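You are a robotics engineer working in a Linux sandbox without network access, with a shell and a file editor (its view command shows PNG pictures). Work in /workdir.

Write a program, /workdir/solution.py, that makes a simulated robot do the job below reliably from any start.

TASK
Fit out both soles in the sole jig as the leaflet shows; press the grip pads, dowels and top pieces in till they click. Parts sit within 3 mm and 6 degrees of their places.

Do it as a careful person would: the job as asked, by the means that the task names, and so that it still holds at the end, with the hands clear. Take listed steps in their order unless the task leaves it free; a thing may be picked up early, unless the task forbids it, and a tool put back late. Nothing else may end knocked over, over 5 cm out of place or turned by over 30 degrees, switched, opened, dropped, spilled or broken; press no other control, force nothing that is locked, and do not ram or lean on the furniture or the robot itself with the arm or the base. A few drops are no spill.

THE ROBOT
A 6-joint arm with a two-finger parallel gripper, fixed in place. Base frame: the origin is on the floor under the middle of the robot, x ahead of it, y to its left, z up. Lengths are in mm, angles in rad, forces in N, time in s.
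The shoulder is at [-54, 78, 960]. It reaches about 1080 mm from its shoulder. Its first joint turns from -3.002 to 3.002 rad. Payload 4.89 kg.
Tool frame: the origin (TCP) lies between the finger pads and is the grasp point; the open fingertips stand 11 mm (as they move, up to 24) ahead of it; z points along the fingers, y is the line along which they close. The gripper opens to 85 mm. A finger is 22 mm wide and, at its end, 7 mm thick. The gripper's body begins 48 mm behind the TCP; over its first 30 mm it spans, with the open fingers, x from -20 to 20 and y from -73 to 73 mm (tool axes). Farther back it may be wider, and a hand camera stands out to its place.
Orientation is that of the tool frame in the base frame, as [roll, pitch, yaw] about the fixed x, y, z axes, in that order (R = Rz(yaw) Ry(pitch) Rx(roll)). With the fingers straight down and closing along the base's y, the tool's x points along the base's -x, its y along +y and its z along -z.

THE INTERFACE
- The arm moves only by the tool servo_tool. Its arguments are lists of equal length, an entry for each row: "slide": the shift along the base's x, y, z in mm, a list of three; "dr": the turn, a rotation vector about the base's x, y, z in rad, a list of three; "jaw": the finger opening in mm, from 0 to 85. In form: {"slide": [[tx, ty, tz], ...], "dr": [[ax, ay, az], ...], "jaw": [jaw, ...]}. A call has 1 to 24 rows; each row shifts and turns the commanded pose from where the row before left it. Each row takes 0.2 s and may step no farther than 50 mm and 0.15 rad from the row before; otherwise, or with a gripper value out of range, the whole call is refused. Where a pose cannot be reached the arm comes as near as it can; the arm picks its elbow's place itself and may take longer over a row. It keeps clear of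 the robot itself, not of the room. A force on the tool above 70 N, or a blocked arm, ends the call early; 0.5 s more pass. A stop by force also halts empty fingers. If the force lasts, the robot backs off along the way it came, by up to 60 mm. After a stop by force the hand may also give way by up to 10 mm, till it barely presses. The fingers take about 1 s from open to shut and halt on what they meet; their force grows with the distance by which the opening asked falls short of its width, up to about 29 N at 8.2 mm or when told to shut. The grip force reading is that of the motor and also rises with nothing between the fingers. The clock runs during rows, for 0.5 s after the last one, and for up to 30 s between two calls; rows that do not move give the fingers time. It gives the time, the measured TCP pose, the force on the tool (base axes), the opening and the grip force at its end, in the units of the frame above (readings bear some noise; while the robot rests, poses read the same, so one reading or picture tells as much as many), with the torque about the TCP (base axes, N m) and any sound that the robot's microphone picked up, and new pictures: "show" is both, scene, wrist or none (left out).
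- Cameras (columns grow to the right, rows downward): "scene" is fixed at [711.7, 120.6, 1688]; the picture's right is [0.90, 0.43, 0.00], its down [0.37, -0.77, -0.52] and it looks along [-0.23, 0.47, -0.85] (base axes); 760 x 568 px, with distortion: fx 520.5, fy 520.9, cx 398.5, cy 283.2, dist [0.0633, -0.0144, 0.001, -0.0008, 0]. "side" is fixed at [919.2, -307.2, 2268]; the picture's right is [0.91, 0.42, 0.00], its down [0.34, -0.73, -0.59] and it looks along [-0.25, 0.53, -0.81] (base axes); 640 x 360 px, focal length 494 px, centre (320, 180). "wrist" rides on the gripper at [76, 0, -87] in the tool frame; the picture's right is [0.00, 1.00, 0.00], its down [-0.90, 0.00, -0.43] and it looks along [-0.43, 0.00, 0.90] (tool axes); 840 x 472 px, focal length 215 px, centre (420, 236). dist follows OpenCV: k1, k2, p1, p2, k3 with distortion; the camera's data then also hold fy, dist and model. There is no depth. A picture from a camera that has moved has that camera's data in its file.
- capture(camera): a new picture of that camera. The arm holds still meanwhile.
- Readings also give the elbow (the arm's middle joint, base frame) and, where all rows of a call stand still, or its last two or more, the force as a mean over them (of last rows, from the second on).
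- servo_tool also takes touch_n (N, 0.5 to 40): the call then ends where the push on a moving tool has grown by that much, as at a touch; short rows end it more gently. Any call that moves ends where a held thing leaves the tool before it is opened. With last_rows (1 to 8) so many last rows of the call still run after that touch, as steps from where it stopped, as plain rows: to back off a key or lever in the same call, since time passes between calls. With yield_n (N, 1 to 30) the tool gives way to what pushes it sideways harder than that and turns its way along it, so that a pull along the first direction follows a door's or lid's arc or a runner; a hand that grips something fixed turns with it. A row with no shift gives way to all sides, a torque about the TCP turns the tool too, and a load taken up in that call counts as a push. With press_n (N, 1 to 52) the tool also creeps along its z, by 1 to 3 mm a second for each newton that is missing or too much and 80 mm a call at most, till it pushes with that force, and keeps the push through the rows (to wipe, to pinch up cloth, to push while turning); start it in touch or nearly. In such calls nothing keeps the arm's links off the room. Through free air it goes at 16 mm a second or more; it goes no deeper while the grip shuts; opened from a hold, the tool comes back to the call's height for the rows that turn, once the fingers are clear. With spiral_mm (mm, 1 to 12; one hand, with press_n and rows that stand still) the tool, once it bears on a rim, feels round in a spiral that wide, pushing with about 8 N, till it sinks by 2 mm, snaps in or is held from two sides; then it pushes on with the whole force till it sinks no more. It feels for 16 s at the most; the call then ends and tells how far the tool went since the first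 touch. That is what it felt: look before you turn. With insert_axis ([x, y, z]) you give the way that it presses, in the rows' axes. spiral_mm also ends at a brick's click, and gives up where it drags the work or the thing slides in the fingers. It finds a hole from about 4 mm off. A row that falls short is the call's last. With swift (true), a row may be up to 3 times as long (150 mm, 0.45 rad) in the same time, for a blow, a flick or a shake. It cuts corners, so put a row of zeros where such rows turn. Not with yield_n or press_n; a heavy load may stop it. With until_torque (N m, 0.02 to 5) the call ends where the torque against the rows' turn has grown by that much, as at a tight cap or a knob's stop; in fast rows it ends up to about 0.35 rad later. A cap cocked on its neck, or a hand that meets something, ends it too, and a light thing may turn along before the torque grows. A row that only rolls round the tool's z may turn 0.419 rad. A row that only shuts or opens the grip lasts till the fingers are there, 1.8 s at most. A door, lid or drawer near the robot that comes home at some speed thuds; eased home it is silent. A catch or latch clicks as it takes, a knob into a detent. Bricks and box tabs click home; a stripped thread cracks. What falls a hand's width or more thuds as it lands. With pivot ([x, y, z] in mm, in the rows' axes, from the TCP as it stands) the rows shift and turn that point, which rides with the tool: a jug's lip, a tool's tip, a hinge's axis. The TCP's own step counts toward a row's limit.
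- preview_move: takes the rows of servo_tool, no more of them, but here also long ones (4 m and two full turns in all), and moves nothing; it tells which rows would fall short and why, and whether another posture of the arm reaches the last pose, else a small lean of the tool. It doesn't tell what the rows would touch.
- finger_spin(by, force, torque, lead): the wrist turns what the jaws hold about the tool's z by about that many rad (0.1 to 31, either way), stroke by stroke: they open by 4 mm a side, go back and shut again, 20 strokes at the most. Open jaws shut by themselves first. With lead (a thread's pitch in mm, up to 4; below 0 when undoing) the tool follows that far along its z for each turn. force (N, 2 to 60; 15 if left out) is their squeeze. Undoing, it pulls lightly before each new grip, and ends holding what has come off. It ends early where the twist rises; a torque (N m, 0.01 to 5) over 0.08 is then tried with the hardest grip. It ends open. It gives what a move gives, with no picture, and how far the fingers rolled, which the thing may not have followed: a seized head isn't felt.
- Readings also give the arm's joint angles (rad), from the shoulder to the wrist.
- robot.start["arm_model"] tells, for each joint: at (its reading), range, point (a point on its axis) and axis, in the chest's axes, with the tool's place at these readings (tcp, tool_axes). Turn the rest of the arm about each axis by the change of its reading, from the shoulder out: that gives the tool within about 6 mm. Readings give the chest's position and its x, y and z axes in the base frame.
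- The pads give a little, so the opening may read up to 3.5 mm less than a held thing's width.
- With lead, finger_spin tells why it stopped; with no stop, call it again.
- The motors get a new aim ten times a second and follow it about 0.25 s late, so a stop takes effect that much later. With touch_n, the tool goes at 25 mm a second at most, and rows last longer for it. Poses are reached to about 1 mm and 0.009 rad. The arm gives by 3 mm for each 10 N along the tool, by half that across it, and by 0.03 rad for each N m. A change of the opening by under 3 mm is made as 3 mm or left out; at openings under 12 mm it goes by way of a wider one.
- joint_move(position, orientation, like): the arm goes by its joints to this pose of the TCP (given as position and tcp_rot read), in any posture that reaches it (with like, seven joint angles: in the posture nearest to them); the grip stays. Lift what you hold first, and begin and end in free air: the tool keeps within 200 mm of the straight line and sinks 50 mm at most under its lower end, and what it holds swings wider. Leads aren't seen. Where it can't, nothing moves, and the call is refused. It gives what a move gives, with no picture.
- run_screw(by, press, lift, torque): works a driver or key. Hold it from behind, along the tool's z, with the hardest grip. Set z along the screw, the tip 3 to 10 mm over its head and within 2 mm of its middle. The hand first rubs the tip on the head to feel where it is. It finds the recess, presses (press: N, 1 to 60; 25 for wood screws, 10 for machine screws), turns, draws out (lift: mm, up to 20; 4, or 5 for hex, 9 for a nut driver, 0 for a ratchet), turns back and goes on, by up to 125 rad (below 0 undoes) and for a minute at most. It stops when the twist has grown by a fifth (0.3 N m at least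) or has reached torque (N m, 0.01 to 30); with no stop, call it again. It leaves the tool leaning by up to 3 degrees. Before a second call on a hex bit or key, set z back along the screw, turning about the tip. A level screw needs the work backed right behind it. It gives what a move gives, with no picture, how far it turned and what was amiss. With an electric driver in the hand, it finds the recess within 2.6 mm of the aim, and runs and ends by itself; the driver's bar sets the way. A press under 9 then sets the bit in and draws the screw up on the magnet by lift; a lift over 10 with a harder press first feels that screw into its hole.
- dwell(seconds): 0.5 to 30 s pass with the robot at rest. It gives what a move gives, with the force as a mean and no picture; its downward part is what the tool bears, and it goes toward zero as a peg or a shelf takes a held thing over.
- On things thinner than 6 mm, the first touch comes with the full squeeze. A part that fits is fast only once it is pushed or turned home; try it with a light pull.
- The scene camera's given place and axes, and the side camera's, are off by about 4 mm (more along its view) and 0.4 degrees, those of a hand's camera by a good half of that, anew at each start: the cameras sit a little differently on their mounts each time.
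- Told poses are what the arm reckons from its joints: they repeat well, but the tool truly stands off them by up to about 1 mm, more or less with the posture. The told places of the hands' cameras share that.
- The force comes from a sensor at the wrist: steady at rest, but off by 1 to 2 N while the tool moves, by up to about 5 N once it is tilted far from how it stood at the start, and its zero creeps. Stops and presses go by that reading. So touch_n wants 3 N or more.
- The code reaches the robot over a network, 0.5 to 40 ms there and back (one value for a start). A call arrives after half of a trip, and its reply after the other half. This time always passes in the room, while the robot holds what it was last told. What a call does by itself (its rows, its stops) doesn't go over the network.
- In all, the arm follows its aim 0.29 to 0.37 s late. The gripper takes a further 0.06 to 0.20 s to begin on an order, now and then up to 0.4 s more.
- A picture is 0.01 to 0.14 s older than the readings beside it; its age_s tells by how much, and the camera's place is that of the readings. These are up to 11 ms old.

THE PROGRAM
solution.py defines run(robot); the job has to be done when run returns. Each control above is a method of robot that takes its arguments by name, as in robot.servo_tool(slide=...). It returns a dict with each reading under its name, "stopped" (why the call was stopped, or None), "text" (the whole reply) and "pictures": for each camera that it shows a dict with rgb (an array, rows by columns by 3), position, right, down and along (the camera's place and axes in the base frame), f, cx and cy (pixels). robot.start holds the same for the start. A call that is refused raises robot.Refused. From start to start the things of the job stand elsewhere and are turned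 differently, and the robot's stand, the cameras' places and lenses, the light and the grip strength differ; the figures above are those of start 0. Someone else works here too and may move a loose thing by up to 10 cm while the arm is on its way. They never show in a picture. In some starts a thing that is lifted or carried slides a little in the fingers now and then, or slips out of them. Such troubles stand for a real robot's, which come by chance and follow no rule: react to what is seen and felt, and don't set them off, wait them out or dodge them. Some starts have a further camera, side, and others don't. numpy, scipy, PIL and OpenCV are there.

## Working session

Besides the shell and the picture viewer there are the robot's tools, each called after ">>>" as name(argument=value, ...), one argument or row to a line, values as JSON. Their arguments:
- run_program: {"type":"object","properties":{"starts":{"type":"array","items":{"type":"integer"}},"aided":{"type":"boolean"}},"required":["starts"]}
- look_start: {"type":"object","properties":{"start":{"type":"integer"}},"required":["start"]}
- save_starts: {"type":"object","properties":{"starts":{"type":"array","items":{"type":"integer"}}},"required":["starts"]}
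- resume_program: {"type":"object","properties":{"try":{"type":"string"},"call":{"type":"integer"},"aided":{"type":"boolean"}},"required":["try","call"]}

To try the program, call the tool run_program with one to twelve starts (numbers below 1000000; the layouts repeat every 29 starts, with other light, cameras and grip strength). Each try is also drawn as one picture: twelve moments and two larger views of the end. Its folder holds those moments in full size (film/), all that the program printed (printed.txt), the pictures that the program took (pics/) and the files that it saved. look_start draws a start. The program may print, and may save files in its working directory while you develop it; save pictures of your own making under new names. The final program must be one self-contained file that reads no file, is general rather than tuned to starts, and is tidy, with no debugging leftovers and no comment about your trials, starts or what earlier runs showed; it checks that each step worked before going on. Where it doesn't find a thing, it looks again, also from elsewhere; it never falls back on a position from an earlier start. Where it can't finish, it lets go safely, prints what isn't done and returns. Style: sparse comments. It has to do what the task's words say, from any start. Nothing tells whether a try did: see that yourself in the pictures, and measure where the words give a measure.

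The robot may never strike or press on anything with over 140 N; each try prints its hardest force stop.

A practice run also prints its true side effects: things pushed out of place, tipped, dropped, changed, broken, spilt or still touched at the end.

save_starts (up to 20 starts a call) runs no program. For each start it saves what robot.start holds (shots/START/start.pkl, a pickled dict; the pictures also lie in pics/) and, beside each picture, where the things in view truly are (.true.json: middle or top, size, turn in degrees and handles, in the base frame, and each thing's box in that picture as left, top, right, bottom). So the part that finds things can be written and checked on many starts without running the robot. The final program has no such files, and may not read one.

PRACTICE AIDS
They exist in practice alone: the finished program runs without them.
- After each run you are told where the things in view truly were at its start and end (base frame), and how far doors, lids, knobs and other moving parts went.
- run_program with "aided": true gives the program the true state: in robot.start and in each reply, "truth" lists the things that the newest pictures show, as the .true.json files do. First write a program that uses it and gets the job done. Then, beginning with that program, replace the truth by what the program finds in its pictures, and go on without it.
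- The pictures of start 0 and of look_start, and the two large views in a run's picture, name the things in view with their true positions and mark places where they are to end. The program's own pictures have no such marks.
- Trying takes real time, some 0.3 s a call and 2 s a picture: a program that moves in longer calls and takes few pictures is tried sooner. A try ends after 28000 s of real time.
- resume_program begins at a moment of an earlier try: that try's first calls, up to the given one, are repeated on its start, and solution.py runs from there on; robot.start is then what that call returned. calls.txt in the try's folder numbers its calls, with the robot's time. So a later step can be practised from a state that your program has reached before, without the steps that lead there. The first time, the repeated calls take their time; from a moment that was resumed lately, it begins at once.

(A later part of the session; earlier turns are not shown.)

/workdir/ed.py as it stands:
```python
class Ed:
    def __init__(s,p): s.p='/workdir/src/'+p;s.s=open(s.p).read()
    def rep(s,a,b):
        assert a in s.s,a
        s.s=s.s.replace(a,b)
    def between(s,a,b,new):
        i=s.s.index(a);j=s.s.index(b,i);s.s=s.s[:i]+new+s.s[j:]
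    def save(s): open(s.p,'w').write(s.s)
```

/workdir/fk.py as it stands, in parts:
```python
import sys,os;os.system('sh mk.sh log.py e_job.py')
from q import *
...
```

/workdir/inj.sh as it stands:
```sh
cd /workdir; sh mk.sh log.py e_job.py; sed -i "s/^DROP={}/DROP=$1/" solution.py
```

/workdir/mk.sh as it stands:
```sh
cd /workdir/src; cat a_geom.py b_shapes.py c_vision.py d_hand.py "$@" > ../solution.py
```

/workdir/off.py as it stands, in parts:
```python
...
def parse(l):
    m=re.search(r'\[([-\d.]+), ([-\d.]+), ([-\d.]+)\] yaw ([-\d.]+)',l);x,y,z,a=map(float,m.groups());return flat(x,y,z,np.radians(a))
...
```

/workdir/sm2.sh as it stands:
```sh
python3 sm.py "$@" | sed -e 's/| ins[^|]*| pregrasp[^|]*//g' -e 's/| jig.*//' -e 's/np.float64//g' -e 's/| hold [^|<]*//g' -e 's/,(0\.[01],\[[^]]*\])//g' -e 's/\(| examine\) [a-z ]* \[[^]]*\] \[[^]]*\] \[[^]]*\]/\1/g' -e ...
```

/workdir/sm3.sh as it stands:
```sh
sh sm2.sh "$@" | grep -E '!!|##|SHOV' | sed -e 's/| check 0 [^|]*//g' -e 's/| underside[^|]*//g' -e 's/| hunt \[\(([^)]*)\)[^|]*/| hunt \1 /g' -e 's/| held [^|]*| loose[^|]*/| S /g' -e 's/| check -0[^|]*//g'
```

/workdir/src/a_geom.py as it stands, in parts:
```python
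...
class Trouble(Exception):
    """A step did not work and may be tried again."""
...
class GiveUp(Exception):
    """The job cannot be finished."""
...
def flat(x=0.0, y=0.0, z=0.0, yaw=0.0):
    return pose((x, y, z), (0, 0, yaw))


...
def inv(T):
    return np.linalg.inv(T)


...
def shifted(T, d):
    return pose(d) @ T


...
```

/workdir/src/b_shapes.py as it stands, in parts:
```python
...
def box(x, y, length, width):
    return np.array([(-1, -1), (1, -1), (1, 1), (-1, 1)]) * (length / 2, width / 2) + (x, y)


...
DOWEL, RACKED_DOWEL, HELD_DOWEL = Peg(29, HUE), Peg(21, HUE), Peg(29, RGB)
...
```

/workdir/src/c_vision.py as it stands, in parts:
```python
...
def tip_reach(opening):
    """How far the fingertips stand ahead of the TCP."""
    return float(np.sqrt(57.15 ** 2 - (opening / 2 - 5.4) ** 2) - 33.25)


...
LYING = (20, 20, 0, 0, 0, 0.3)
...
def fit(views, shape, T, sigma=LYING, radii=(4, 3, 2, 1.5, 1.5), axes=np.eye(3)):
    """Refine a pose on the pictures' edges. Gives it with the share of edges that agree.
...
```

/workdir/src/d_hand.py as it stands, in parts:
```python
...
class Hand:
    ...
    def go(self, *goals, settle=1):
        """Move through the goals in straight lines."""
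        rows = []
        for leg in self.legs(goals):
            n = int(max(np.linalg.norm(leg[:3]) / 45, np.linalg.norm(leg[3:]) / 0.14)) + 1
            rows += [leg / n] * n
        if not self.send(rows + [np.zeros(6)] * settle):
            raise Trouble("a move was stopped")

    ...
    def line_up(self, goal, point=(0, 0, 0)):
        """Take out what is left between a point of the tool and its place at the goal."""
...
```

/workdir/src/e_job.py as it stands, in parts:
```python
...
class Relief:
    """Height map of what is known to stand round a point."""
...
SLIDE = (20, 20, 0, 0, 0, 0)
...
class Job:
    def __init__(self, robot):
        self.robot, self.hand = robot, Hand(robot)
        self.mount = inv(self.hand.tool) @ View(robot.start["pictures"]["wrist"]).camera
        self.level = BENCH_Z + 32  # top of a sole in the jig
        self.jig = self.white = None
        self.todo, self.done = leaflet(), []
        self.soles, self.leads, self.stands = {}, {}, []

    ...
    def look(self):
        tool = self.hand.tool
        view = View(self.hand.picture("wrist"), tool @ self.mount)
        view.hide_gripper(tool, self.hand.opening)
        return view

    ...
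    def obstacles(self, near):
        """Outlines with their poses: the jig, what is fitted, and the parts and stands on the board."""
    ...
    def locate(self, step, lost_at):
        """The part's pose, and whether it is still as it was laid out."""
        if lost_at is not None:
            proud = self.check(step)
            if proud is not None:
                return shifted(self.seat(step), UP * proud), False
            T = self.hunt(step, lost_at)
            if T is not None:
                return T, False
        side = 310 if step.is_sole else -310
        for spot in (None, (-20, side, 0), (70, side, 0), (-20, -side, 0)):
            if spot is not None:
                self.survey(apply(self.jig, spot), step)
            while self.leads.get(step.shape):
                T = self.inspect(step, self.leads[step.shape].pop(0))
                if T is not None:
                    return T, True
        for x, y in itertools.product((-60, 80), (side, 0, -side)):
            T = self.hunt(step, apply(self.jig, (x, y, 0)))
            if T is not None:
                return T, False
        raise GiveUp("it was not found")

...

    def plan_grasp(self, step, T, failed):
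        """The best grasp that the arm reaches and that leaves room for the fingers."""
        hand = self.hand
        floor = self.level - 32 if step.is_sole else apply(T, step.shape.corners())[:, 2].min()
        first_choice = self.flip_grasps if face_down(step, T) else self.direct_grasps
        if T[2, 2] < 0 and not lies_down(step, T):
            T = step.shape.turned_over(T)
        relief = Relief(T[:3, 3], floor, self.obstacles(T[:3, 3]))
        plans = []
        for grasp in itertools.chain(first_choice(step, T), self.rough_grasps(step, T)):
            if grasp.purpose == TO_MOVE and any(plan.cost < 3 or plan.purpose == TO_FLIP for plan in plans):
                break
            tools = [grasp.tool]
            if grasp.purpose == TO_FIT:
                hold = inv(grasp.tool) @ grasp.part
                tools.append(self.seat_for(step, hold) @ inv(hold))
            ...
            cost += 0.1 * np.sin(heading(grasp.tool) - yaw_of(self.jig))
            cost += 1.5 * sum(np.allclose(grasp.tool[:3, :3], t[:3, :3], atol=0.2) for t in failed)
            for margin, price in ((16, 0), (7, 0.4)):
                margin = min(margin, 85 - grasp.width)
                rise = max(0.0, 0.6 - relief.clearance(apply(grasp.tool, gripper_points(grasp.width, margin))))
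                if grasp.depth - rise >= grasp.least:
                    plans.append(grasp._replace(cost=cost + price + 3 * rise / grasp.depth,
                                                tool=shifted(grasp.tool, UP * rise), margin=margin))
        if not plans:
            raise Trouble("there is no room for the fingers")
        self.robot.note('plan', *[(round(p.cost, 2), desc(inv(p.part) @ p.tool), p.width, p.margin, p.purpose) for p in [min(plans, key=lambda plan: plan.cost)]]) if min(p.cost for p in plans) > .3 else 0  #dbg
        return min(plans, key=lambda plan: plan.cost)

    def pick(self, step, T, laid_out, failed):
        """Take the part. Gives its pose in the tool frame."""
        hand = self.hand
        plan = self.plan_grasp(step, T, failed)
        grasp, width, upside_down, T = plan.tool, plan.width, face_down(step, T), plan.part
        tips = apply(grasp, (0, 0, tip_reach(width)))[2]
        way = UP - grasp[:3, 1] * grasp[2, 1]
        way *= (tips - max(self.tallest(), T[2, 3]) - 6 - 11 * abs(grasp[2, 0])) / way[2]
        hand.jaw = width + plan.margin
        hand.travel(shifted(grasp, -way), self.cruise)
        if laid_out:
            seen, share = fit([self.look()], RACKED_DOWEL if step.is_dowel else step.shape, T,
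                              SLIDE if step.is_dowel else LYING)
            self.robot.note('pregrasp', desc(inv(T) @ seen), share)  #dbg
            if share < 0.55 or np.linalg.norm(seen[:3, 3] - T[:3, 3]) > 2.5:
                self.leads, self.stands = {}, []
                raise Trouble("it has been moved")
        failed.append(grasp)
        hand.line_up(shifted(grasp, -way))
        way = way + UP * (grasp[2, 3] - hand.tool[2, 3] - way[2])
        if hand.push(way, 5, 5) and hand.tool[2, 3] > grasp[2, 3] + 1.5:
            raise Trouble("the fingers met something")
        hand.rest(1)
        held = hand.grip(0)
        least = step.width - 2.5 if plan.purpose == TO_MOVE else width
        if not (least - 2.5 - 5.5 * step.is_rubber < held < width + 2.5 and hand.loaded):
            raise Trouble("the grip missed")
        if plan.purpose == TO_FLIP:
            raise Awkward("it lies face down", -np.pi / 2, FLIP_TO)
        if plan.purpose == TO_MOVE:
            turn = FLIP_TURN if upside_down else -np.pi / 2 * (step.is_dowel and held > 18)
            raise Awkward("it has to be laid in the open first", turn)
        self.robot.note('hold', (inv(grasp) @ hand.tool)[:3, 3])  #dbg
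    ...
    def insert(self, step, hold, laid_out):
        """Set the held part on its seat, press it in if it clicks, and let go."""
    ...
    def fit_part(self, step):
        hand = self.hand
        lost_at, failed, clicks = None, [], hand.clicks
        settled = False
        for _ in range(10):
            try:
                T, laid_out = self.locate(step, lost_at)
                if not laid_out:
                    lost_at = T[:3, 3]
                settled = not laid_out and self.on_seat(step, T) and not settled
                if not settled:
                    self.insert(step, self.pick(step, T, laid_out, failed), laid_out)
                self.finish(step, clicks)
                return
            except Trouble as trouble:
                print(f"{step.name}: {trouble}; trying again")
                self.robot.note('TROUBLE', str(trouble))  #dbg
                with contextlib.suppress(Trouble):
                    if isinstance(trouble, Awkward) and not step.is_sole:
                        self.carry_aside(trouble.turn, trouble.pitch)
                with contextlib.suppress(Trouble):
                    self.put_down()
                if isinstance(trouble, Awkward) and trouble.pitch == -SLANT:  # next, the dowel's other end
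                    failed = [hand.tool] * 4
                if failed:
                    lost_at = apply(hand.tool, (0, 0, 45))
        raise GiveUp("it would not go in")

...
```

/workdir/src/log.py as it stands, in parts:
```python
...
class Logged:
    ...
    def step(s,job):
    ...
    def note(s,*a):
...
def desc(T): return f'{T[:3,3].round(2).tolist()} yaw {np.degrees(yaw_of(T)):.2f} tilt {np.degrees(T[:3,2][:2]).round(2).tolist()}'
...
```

```bash
cd /workdir; cp -r src src_v3; cat > /tmp/e1.py <<'EOF'
import sys; sys.path.insert(0,'/workdir')
from ed import Ed
e=Ed('e_job.py')
e.rep("self.soles, self.leads, self.stands = {}, {}, []","self.soles, self.leads, self.stands, self.bumps = {}, {}, [], []")
e.rep('''    def plan_grasp(self, step, T, failed):
        """The best grasp that the arm reaches and that leaves room for the fingers."""
''','''    def plan_grasp(self, step, T, failed, obstacles):
        """The best grasp that the arm reaches and that leaves room for the fingers, or None."""
''')
e.rep("relief = Relief(T[:3, 3], floor, self.obstacles(T[:3, 3]))","relief = Relief(T[:3, 3], floor, obstacles)")
e.between('''        if not plans:
            raise Trouble("there is no room''','''    def pick(''','''        self.robot.note('plan', *[(round(p.cost, 2), desc(inv(p.part) @ p.tool), p.width, p.margin, p.purpose) for p in [min(plans, key=lambda plan: plan.cost)]]) if plans and min(p.cost for p in plans) > .3 else 0  #dbg
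        return min(plans, key=lambda plan: plan.cost, default=None)

''')
e.rep('''        plan = self.plan_grasp(step, T, failed)
''','''        known = self.obstacles(T[:3, 3])
        plans = (self.plan_grasp(step, T, failed, obstacles) for obstacles in (known + self.bumps, known, []))
        plan = next(filter(None, plans), None)
        if plan is None:
            raise GiveUp(f"the {step.shape.name} lies out of reach")
''')
e.between('''        if laid_out:
            seen, share''','''        hand.line_up(shifted(grasp, -way))''','''        failed.append(grasp)
        if laid_out:
            seen, share = fit([self.look()], RACKED_DOWEL if step.is_dowel else step.shape, T,
                              SLIDE if step.is_dowel else LYING)
            self.robot.note('pregrasp', desc(inv(T) @ seen), share)  #dbg
            if share < 0.8 or np.linalg.norm(seen[:3, 3] - T[:3, 3]) > 1.5:
                raise Trouble("it is not where it was seen")
''')
e.rep('''            raise Trouble("the fingers met something")''','''            self.bumps += [(box(0, side * (hand.opening / 2 + 3.5), 22, 7), hand.tool @ flat(z=tip_reach(hand.opening)))
                           for side in (1, -1)]
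            raise Trouble("the fingers met something")''')
e.rep('''        settled = False
        for _ in range(10):''','''        self.bumps, settled = [], False
        for _ in range(10):''')
e.rep('''raise GiveUp("it would not go in")''','''raise GiveUp(f"the {step.shape.name} would not go in")''')
e.rep('''raise GiveUp("it was not found")''','''raise GiveUp(f"the {step.shape.name} was not found")''')
e.save()
EOF
python3 /tmp/e1.py; grep -h pregrasp runs/032_*/log.txt runs/033_*/log.txt | awk '{print $NF}' | sort -n | head -8; sh sm3.sh runs/033_start48 | cut -c1-1500 | head -12
```

```text
0.74
0.77
0.79
0.86
0.91
0.93
0.93
0.94
## runs/033_start48 
left: | SHOVED [ 18. 281. 10.] [ 55. 209. 10.] | ins 0.1 0.22 | ins 0.7 0.74 | ins 0.7 0.75 | ins 0.6 0.22 | ins 0.7 0.73 | ins 0.6 0.19 | hunt (0.6,[53,402]) | examine y29.1 t[1.5,-3.3] 0.7 in jig [ 48.1 395.1 9.8] | examine y51.6 t[-7.6,-4.2] 1 in jig [ 54 220.1 8.4 ] TRUE [55,222,4] t9 | S | err [0.3,0.2,10.8] | err [0.3,0.6,-0.1] | check 0.8 [0.7,0.5,-0.3] y-0.1 0.99
right: | ins 0.7 0.98 | plan ((0.6),'[-37.7,0,6.6] y180 t[22.3,0]',53,16,'fit') | pregrasp [-0.4,0.1,0] y-0.1 0.98 | SHOVED [ 48. 398. 10.] [124. 453. 10.] | ins 0.6 0.99 | plan ((0.5),'[-35.9,0,6.2] y180 t[16.9,0]',53,16,'fit') | pregrasp [-0.3,-0.1,0] y-0.1 0.97 | S | err [-0.1,0.2,10.9] | err [0.2,0.3,0.6] | check 0.9 [0.8,0.3,0] y-0.2 0.99
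grip pad left: | SHOVED [ 122. -362. 4.] [ 101. -314. 4.] | ins 0.3 0.26 | S | err [0,-0.1,8.9] | err [0.2,-0.4,1.6] <heard: snap > | err [0.3,-0.2,0] | check 0.9 [-0.1,0,0.2] y1 1 
grip pad right: | ins 0.8 0.6 | ins 0.8 0.51 | hunt (0.7,[103,-317]) | examine y131.5 t[-16.9,-9.3] 1 in jig [ 98.1 -315.1 -0.1] TRUE [101,-316,-6] t18 | plan ((1.7),'[-4.2,-0.4,18.4] y0 t[11.4,0]',50,16,'fit') | !! the fingers met something | hunt (0.9,[100,-317]) | examine y131.5 t[-16,-9.8] 1 in jig [ 98.2 -315.1 -0.1] TRUE [101,-316,-6] t18 | plan ((1.6),'[-2.1,-0.4,17.7] y-180 t[5.7,0]',50,16,'fit') | !! the fingers met something | hunt (0.9,[101,-315]) | examine y131.6 t[-16.7,-9.1] 1 in jig [ 98.3 -315 0.1] TRUE [101,-316,-6] t18 | plan ((2.5),'[-5.1,-0.7,18.5] y0 t[-5.7,0]',50,16,'fit') | !! the fingers met something | hunt (0.9,[100,-316]) | examine y131.6 t[-17.2,-8.7] 0.9 in jig [ 98.2 -315.1 0.3] TRUE [101,-316,-6] t18 | plan ((2.4),'[-8,-0.2,18.6] y-180 t[22.3,0]',50,16,'fit') | !! the fingers met something | hunt (0.9,[100,-316]) | examine y131.6 t[-16.3,-8.6] 1 in jig [ 98.2 -315 0.3 ] TRUE [101,-316,-6] t18 | plan ((2.6),'[-2.1,-0.1,16.9] y180 t[5.7,0]',50,16,'fit') | !! the fingers met something | hunt (0.9,[100,-317]) | examine y131.3 t[-16.3,-8.7] 1 in jig [ 98.2 -314.9 -0.3] TRUE [101,-316,-6] t18 | plan ((3),'[-4.1,-0.3,18.1] y0 t[11.4,0]',50,16,'fit') | !! the fingers met something | hunt (0.9,[100,-316]) | examine y131.4 t[-15.8,-8.3] 1 in jig [ 98.2 -315.2 -0.3 ] TRUE [101,-316,-6] t18 | plan ((2.9),'[-3.1,-0.5,18.9] y-180 t[-11.4,0]',50,16,'fit') | !! the fingers met something | hunt (0.9,[100,-317]) | examine y131.2 t[-16.4,-8.9] 1 in jig [ 98.2 -314
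dowel right: | SHOVED [ 20. -378. 15.] [ -23. -458. 15.] | ins 0 0 | S | err [-0.2,0,10] | err [-0.4,-0.3,5.6] <heard: snap> | err [1.3,0,-5.3] | plugged 1.2 TRUE [-76,-64,17] t2
tan lift left: | SHOVED [-128. -310. 4.] [-183. -300. 4.] | ins 0.4 0.26 | S | err [-0.1,-0.3,12.5] | err [-0.1,-0.3,0] | check 0.9 [-0.1,-0.2,-0.1] y0 0.95
top piece right: | SHOVED [-125. -402. 7.] [-122. -438. 7.] | ins 0.5 0.34 | ins 0.7 0.35 | ins 0.7 0.43 | hunt (0.7,[-124,-437]) | examine y53.8 t[16.9,-15.8] 0.9 in jig [-122.8 -441.6 -3] TRUE [-123,-440,-7] t24 | plan ((1.1),'[0,0,10.6] y90',62,16,'fit') | S | err [-0.1,-0.2,6.8] | err [0.2,-0.4,0.7] <heard: snap > | err [0.6,-0.5,-0.7] | check 0.9 [-0.4,0.1,-0.2] y0 0.98 | final [-0.7,-0.4,0] y-0.3 | final [-0.6,0.6,0] y-0.3
```

```bash
cd /workdir; grep -H pregrasp runs/02[5-9]_*/log.txt runs/03*/log.txt | awk '$NF<0.92{print}' | cut -c1-150; grep -h pregrasp runs/02[5-9]_*/log.txt runs/03*/log.txt | wc -l; sh inj.sh "{'shove':{'sole':.5,'pad':.5,'dowel':.2,'lift':.3,'top':.5}}"; python3 -c "import solution"
```

```text
runs/029_start25/log.txt:   # pregrasp [0.4, -0.02, 0.0] yaw -0.13 tilt [0.0, 0.0] 0.9
runs/031_start34/log.txt:   # pregrasp [0.38, 0.12, 0.0] yaw -0.00 tilt [0.0, 0.0] 0.91
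runs/031_start34/log.txt:   # pregrasp [0.15, -0.29, 0.0] yaw -0.18 tilt [0.0, 0.0] 0.87
runs/031_start34/log.txt:   # pregrasp [0.2, 0.18, 0.0] yaw 0.15 tilt [0.0, 0.0] 0.79
runs/031_start34/log.txt:   # pregrasp [0.52, -0.24, 0.0] yaw -0.21 tilt [0.0, 0.0] 0.86
runs/033_start49/log.txt:   # pregrasp [-0.11, -0.01, 0.0] yaw 0.06 tilt [0.0, 0.0] 0.91
runs/033_start49/log.txt:   # pregrasp [2.21, 0.02, 0.0] yaw 0.00 tilt [0.0, 0.0] 0.77
runs/033_start50/log.txt:   # pregrasp [-0.31, -0.03, 0.0] yaw -0.00 tilt [0.0, 0.0] 0.86
runs/033_start53/log.txt:   # pregrasp [-2.16, -0.49, 0.0] yaw -3.05 tilt [0.0, 0.0] 0.74
runs/033_start53/log.txt:   # pregrasp [2.05, 0.19, 0.0] yaw 0.00 tilt [0.0, 0.0] 0.79
399
```

>>> run_program(
  starts=[48,49,53],
  aided=true,
)

```text
start 48: the program ran to its end; ended at 750 s after 627 calls; force stops 0; side effects: none; picture: runs/034_start48/film.png
truly, at the start (base frame, mm): left sole middle [186.0, 875.0, 767.0], turned 30.0 degrees; dark heel lift middle [558.0, 413.0, 763.0], turned 47.0 degrees; pale heel lift middle [435.0, 416.0, 763.0], turned 47.0 degrees; tan heel lift middle [614.0, 472.0, 763.0], turned 47.0 degrees; right sole middle [127.0, 977.0, 767.0], turned 30.0 degrees; dark heel lift middle [547.0, 535.0, 763.0], turned 47.0 degrees; pale heel lift middle [625.0, 350.0, 763.0], turned 47.0 degrees; tan heel lift middle [502.0, 353.0, 763.0], turned 47.0 degrees; heel dowel middle [654.0, 409.0, 763.0], turned -43.0 degrees; heel dowel middle [680.0, 436.0, 763.0], turned -43.0 degrees; rubber top piece middle [569.0, 290.0, 764.0], turned 47.0 degrees; grip pad middle [628.0, 575.0, 760.0], turned -43.0 degrees; heel dowel middle [682.0, 383.0, 763.0], turned -43.0 degrees; heel dowel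 middle [708.0, 410.0, 763.0], turned -43.0 degrees; rubber top piece middle [491.0, 476.0, 764.0], turned 47.0 degrees; grip pad middle [715.0, 493.0, 760.0], turned -43.0 degrees
truly, at the end (base frame, mm): left sole middle [326.0, 709.0, 767.0], turned 45.0 degrees; dark heel lift middle [354.0, 551.0, 775.0], turned 45.0 degrees; pale heel lift middle [264.0, 644.0, 781.0], turned 45.0 degrees; tan heel lift middle [263.0, 644.0, 787.0], turned 45.0 degrees; right sole middle [419.0, 615.0, 767.0], turned 45.0 degrees; dark heel lift middle [264.0, 644.0, 775.0], turned 45.0 degrees; pale heel lift middle [355.0, 551.0, 781.0], turned 45.0 degrees; tan heel lift middle [355.0, 551.0, 787.0], turned 46.0 degrees; rubber top piece middle [263.0, 644.0, 795.0], turned 45.0 degrees; grip pad middle [365.0, 749.0, 772.0], turned 46.0 degrees; rubber top piece middle [355.0, 552.0, 795.0], turned 46.0 degrees; grip pad middle [459.0, 655.0, 772.0], turned 46.0 degrees; leaflet middle [640.0, 812.0, 873.0], turned -39.0 degrees; heel parts board middle [587.0, 444.0, 750.0], turned -43.0 degrees
grip pad on the right sole: the fingers met something; trying again
grip pad on the right sole: it has to be laid in the open first; trying again
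tan lift on the right sole: the grip missed; trying again

start 49: the program ran to its end; ended at 770 s after 627 calls; force stops 0; side effects: none; picture: runs/034_start49/film.png
truly, at the start (base frame, mm): left sole middle [116.0, 743.0, 767.0], turned 42.0 degrees; dark heel lift middle [487.0, 363.0, 763.0], turned 39.0 degrees; pale heel lift middle [366.0, 383.0, 763.0], turned 39.0 degrees; tan heel lift middle [551.0, 414.0, 763.0], turned 39.0 degrees; right sole middle [36.0, 830.0, 767.0], turned 42.0 degrees; dark heel lift middle [494.0, 486.0, 763.0], turned 39.0 degrees; pale heel lift middle [545.0, 291.0, 763.0], turned 39.0 degrees; tan heel lift middle [423.0, 312.0, 763.0], turned 39.0 degrees; heel dowel middle [582.0, 345.0, 763.0], turned -51.0 degrees; heel dowel middle [612.0, 369.0, 763.0], turned -51.0 degrees; rubber top piece middle [481.0, 240.0, 764.0], turned 39.0 degrees; grip pad middle [579.0, 514.0, 760.0], turned -51.0 degrees; heel dowel middle [606.0, 316.0, 763.0], turned -51.0 degrees; heel dowel middle [635.0, 340.0, 763.0], turned -51.0 degrees; rubber top piece middle [430.0, 435.0, 764.0], turned 39.0 degrees; grip pad middle [654.0, 420.0, 760.0], turned -51.0 degrees
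truly, at the end (base frame, mm): left sole middle [290.0, 673.0, 767.0], turned 45.0 degrees; dark heel lift middle [319.0, 517.0, 775.0], turned 46.0 degrees; pale heel lift middle [227.0, 608.0, 781.0], turned 46.0 degrees; tan heel lift middle [319.0, 516.0, 787.0], turned 45.0 degrees; right sole middle [383.0, 580.0, 767.0], turned 45.0 degrees; dark heel lift middle [228.0, 608.0, 775.0], turned 46.0 degrees; pale heel lift middle [319.0, 516.0, 781.0], turned 45.0 degrees; tan heel lift middle [227.0, 608.0, 787.0], turned 46.0 degrees; rubber top piece middle [319.0, 516.0, 795.0], turned 46.0 degrees; grip pad middle [423.0, 619.0, 772.0], turned 47.0 degrees; rubber top piece middle [227.0, 608.0, 795.0], turned 46.0 degrees; grip pad middle [329.0, 713.0, 772.0], turned 45.0 degrees; leaflet middle [534.0, 859.0, 873.0], turned -37.0 degrees; heel parts board middle [520.0, 390.0, 750.0], turned -51.0 degrees; sole rest middle [74.0, 785.0, 751.0], turned -48.0 degrees
grip pad on the left sole: a move was stopped; trying again
dowel on the right sole: it is not where it was seen; trying again
top piece on the right sole: the fingers met something; trying again

start 53: the program ran to its end; ended at 663 s after 503 calls; force stops 0; side effects: none; picture: runs/034_start53/film.png
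truly, at the start (base frame, mm): left sole middle [219.0, 762.0, 767.0], turned 49.0 degrees; dark heel lift middle [606.0, 380.0, 763.0], turned 39.0 degrees; pale heel lift middle [484.0, 400.0, 763.0], turned 39.0 degrees; tan heel lift middle [669.0, 431.0, 763.0], turned 39.0 degrees; right sole middle [131.0, 840.0, 767.0], turned 49.0 degrees; dark heel lift middle [611.0, 503.0, 763.0], turned 39.0 degrees; pale heel lift middle [663.0, 308.0, 763.0], turned 39.0 degrees; tan heel lift middle [542.0, 328.0, 763.0], turned 39.0 degrees; heel dowel middle [700.0, 363.0, 763.0], turned -51.0 degrees; heel dowel middle [730.0, 387.0, 763.0], turned -51.0 degrees; rubber top piece middle [600.0, 257.0, 764.0], turned 39.0 degrees; grip pad middle [697.0, 531.0, 760.0], turned -51.0 degrees; heel dowel middle [724.0, 333.0, 763.0], turned -51.0 degrees; heel dowel middle [754.0, 357.0, 763.0], turned -51.0 degrees; rubber top piece middle [548.0, 451.0, 764.0], turned 39.0 degrees; grip pad middle [772.0, 438.0, 760.0], turned -51.0 degrees
truly, at the end (base frame, mm): left sole middle [396.0, 709.0, 767.0], turned 45.0 degrees; dark heel lift middle [426.0, 551.0, 775.0], turned 45.0 degrees; pale heel lift middle [334.0, 644.0, 781.0], turned 45.0 degrees; tan heel lift middle [425.0, 551.0, 787.0], turned 45.0 degrees; right sole middle [489.0, 615.0, 767.0], turned 45.0 degrees; dark heel lift middle [333.0, 644.0, 775.0], turned 45.0 degrees; pale heel lift middle [425.0, 551.0, 781.0], turned 45.0 degrees; tan heel lift middle [334.0, 644.0, 787.0], turned 45.0 degrees; rubber top piece middle [333.0, 643.0, 795.0], turned 46.0 degrees; grip pad middle [529.0, 654.0, 772.0], turned 46.0 degrees; rubber top piece middle [425.0, 552.0, 795.0], turned 46.0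 degrees; grip pad middle [435.0, 749.0, 772.0], turned 45.0 degrees; leaflet middle [593.0, 938.0, 873.0], turned -46.0 degrees; heel parts board middle [639.0, 406.0, 750.0], turned -51.0 degrees; sole rest middle [173.0, 799.0, 751.0], turned -41.0 degrees
dowel on the right sole: it is not where it was seen; trying again
pale lift on the right sole: it is not where it was seen; trying again
```

```bash
cd /workdir; sed -i 's/if share < 0.8 or np.linalg.norm(seen/if share < 0.7 or np.linalg.norm(seen/' src/e_job.py; grep -n -B7 -A3 "a move was stopped" runs/034_start49/log.txt | cut -c1-330; sh sm3.sh runs/034_start48 | grep -E "^tan lift right|^grip pad right" | cut -c1-1100
```

```text
111-   # pregrasp [-0.3, -0.22, 0.0] yaw -0.00 tilt [0.0, 0.0] 1.0
112-74 t108.9 2r [-0.2, 0.5, 0.0] j66.0  -> [653.4, 420.2, 803.7] F[-0.5, 0.8, 0.4] w66.5 g0.1 
113-75 t110.6 5r [0.0, 0.0, -22.0] j66.0 {'touch_n': 5} -> [653.5, 420.1, 781.5] F[-1.0, 0.8, 0.1] w66.5 g0.1 
114-76 t111.5 1r [0.0, 0.0, 0.0] j66.0  -> [653.5, 420.1, 781.7] F[-0.9, 0.6, 0.0] w66.5 g0.0 mean force: [-0.93, 0.42, -0.07]
115-77 t113.2 2r [0.0, 0.0, 0.0] j0.0  -> [653.6, 420.2, 782.5] F[-0.9, 0.4, 2.6] w46.0 g32.7 mean force: [-0.98, 0.32, 1.04]
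116-   # hold [ 0.1   0.19 -0.76]
117-78 t116.3 16r [-325.0, 293.8, 31.0] j0.0  -> [366.1, 679.3, 812.2] F[-0.6, -0.5, 0.2] w10.6 g1.4 stopped in row 13: the held thing left the tool; the commanded pose is now the measured one
118:   # TROUBLE a move was stopped
119-79 t117.8 2r [0.0, 0.0, 0.0] j18.6  -> [366.2, 679.3, 812.2] F[-0.4, -0.5, -0.1] w19.4 g0.0 mean force: [-0.4, -0.52, -0.11]
120-80 t118.7 1r [-0.1, -0.0, 25.0] j18.6  -> [366.3, 679.5, 837.6] F[-1.1, 0.4, -0.6] w19.4 g0.0 
121-81 t120.4 5r [15.4, 88.5, 12.7] j18.6  -> [381.5, 767.8, 849.6] F[0.0, 0.3, -0.1] w19.4 g0.1 mean force: [-0.04, 0.82, 0.12]
grip pad right: | ins 0.8 0.56 | ins 0.8 0.61 | hunt (0.7,[103,-317]) | examine y131.8 t[-15.5,-8.4] 1 in jig [ 97.8 -315.3 0.1] TRUE [100,-316,-6] t18 | plan ((1.1),'[-2.1,-0.1,16.9] y-180 t[5.7,0]',50,16,'fit') | !! the fingers met something | hunt (0.9,[101,-317]) | examine y131.8 t[-17.1,-9.1] 1 in jig [ 97.5 -315.3 -0.2] TRUE [100,-316,-6] t18 | plan ((3.1),'[0,0,7.2] y90',80,5,'move') | !! it has to be laid in the open first | hunt (0.8,[-184,0]) | examine y134.8 t[-1.3,-1.5] 1 in jig [-182.9 0 -9.6] TRUE [-182,0,-16] t0 | S | err [0.3,-0.2,8.9] | err [0,-0.3,4.3] | S | err [-0.3,0.2,8.6] | err [-0.3,-0.3,4.3] | err [-0.4,-0.3,3.4] | check 0.9 [-0.2,0.1,1.7] y1 1 | pressed -0.1
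tan lift right: | ins 0.8 0.5 | ins 0.7 0.47 | hunt (0.7,[-72,-344]) | examine y50.9 t[8.7,-11.6] 1 in jig [ -73.4 -345 -1.4] TRUE [-73,-345,-4] t15 | plan ((1),'[0,0,12.8] y90',62,16,'fit') | !! the grip missed | hunt (0.7,[-45,-351]) | examine y44 t[-0.5,0.1] 1 in jig [ -43.9 -350.8 -7.8] TRUE [-44,-351,-11] t0 | plan ((1),'[0,0,12.8] y90',62,16,'fit') | S | err [0.1,-0.3,13.3] | err [0.2,-0.2,0.5] | check 0.9 [-0.1,-0.5,-0.1] y0.2 0.96
```

```bash
cd /workdir; python3 - <<'EOF'
from ed import Ed
e=Ed('d_hand.py')
e.rep('raise Trouble("a move was stopped")','raise Trouble(f"a move was stopped ({self.reply[\'stopped\']})")')
e.save()
EOF
cat > final.sh <<'EOF'
cd /workdir/src; cat a_geom.py b_shapes.py c_vision.py d_hand.py e_job.py | grep -v '#dbg' > ../solution.py
EOF
sh final.sh; python3 -c "import solution"; wc solution.py; awk 'length>120{print FILENAME": "FNR": "length}' solution.py
cat > unused.py <<'EOF'
import ast,re,collections
s=open('solution.py').read();t=ast.parse(s)
words=collections.Counter(re.findall(r'[A-Za-z_]\w*',s))
names=set()
for n in ast.walk(t):
    if isinstance(n,(ast.FunctionDef,ast.ClassDef)): names.add(n.name)
    if isinstance(n,ast.Name) and isinstance(n.ctx,ast.Store): names.add(n.id)
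    if isinstance(n,ast.Attribute) and isinstance(n.ctx,ast.Store): names.add(n.attr)
    if isinstance(n,ast.alias): names.add((n.asname or n.name))
print('once:',[n for n in names if words[n]<2])
for f in ast.walk(t):
    if isinstance(f,ast.FunctionDef):
        st={n.id for n in ast.walk(f) if isinstance(n,ast.Name) and isinstance(n.ctx,ast.Store)}|{a.arg for a in f.args.args}
        ld={n.id for n in ast.walk(f) if isinstance(n,ast.Name) and isinstance(n.ctx,ast.Load)}
        u=st-ld-{'_','self'}
        if u: print(f.name,u)
EOF
python3 unused.py; grep -n "note(\|desc(" solution.py
```

```text
 1367  7896 62811 solution.py
once: ['run']
contour {'walls', 'radius'}
```

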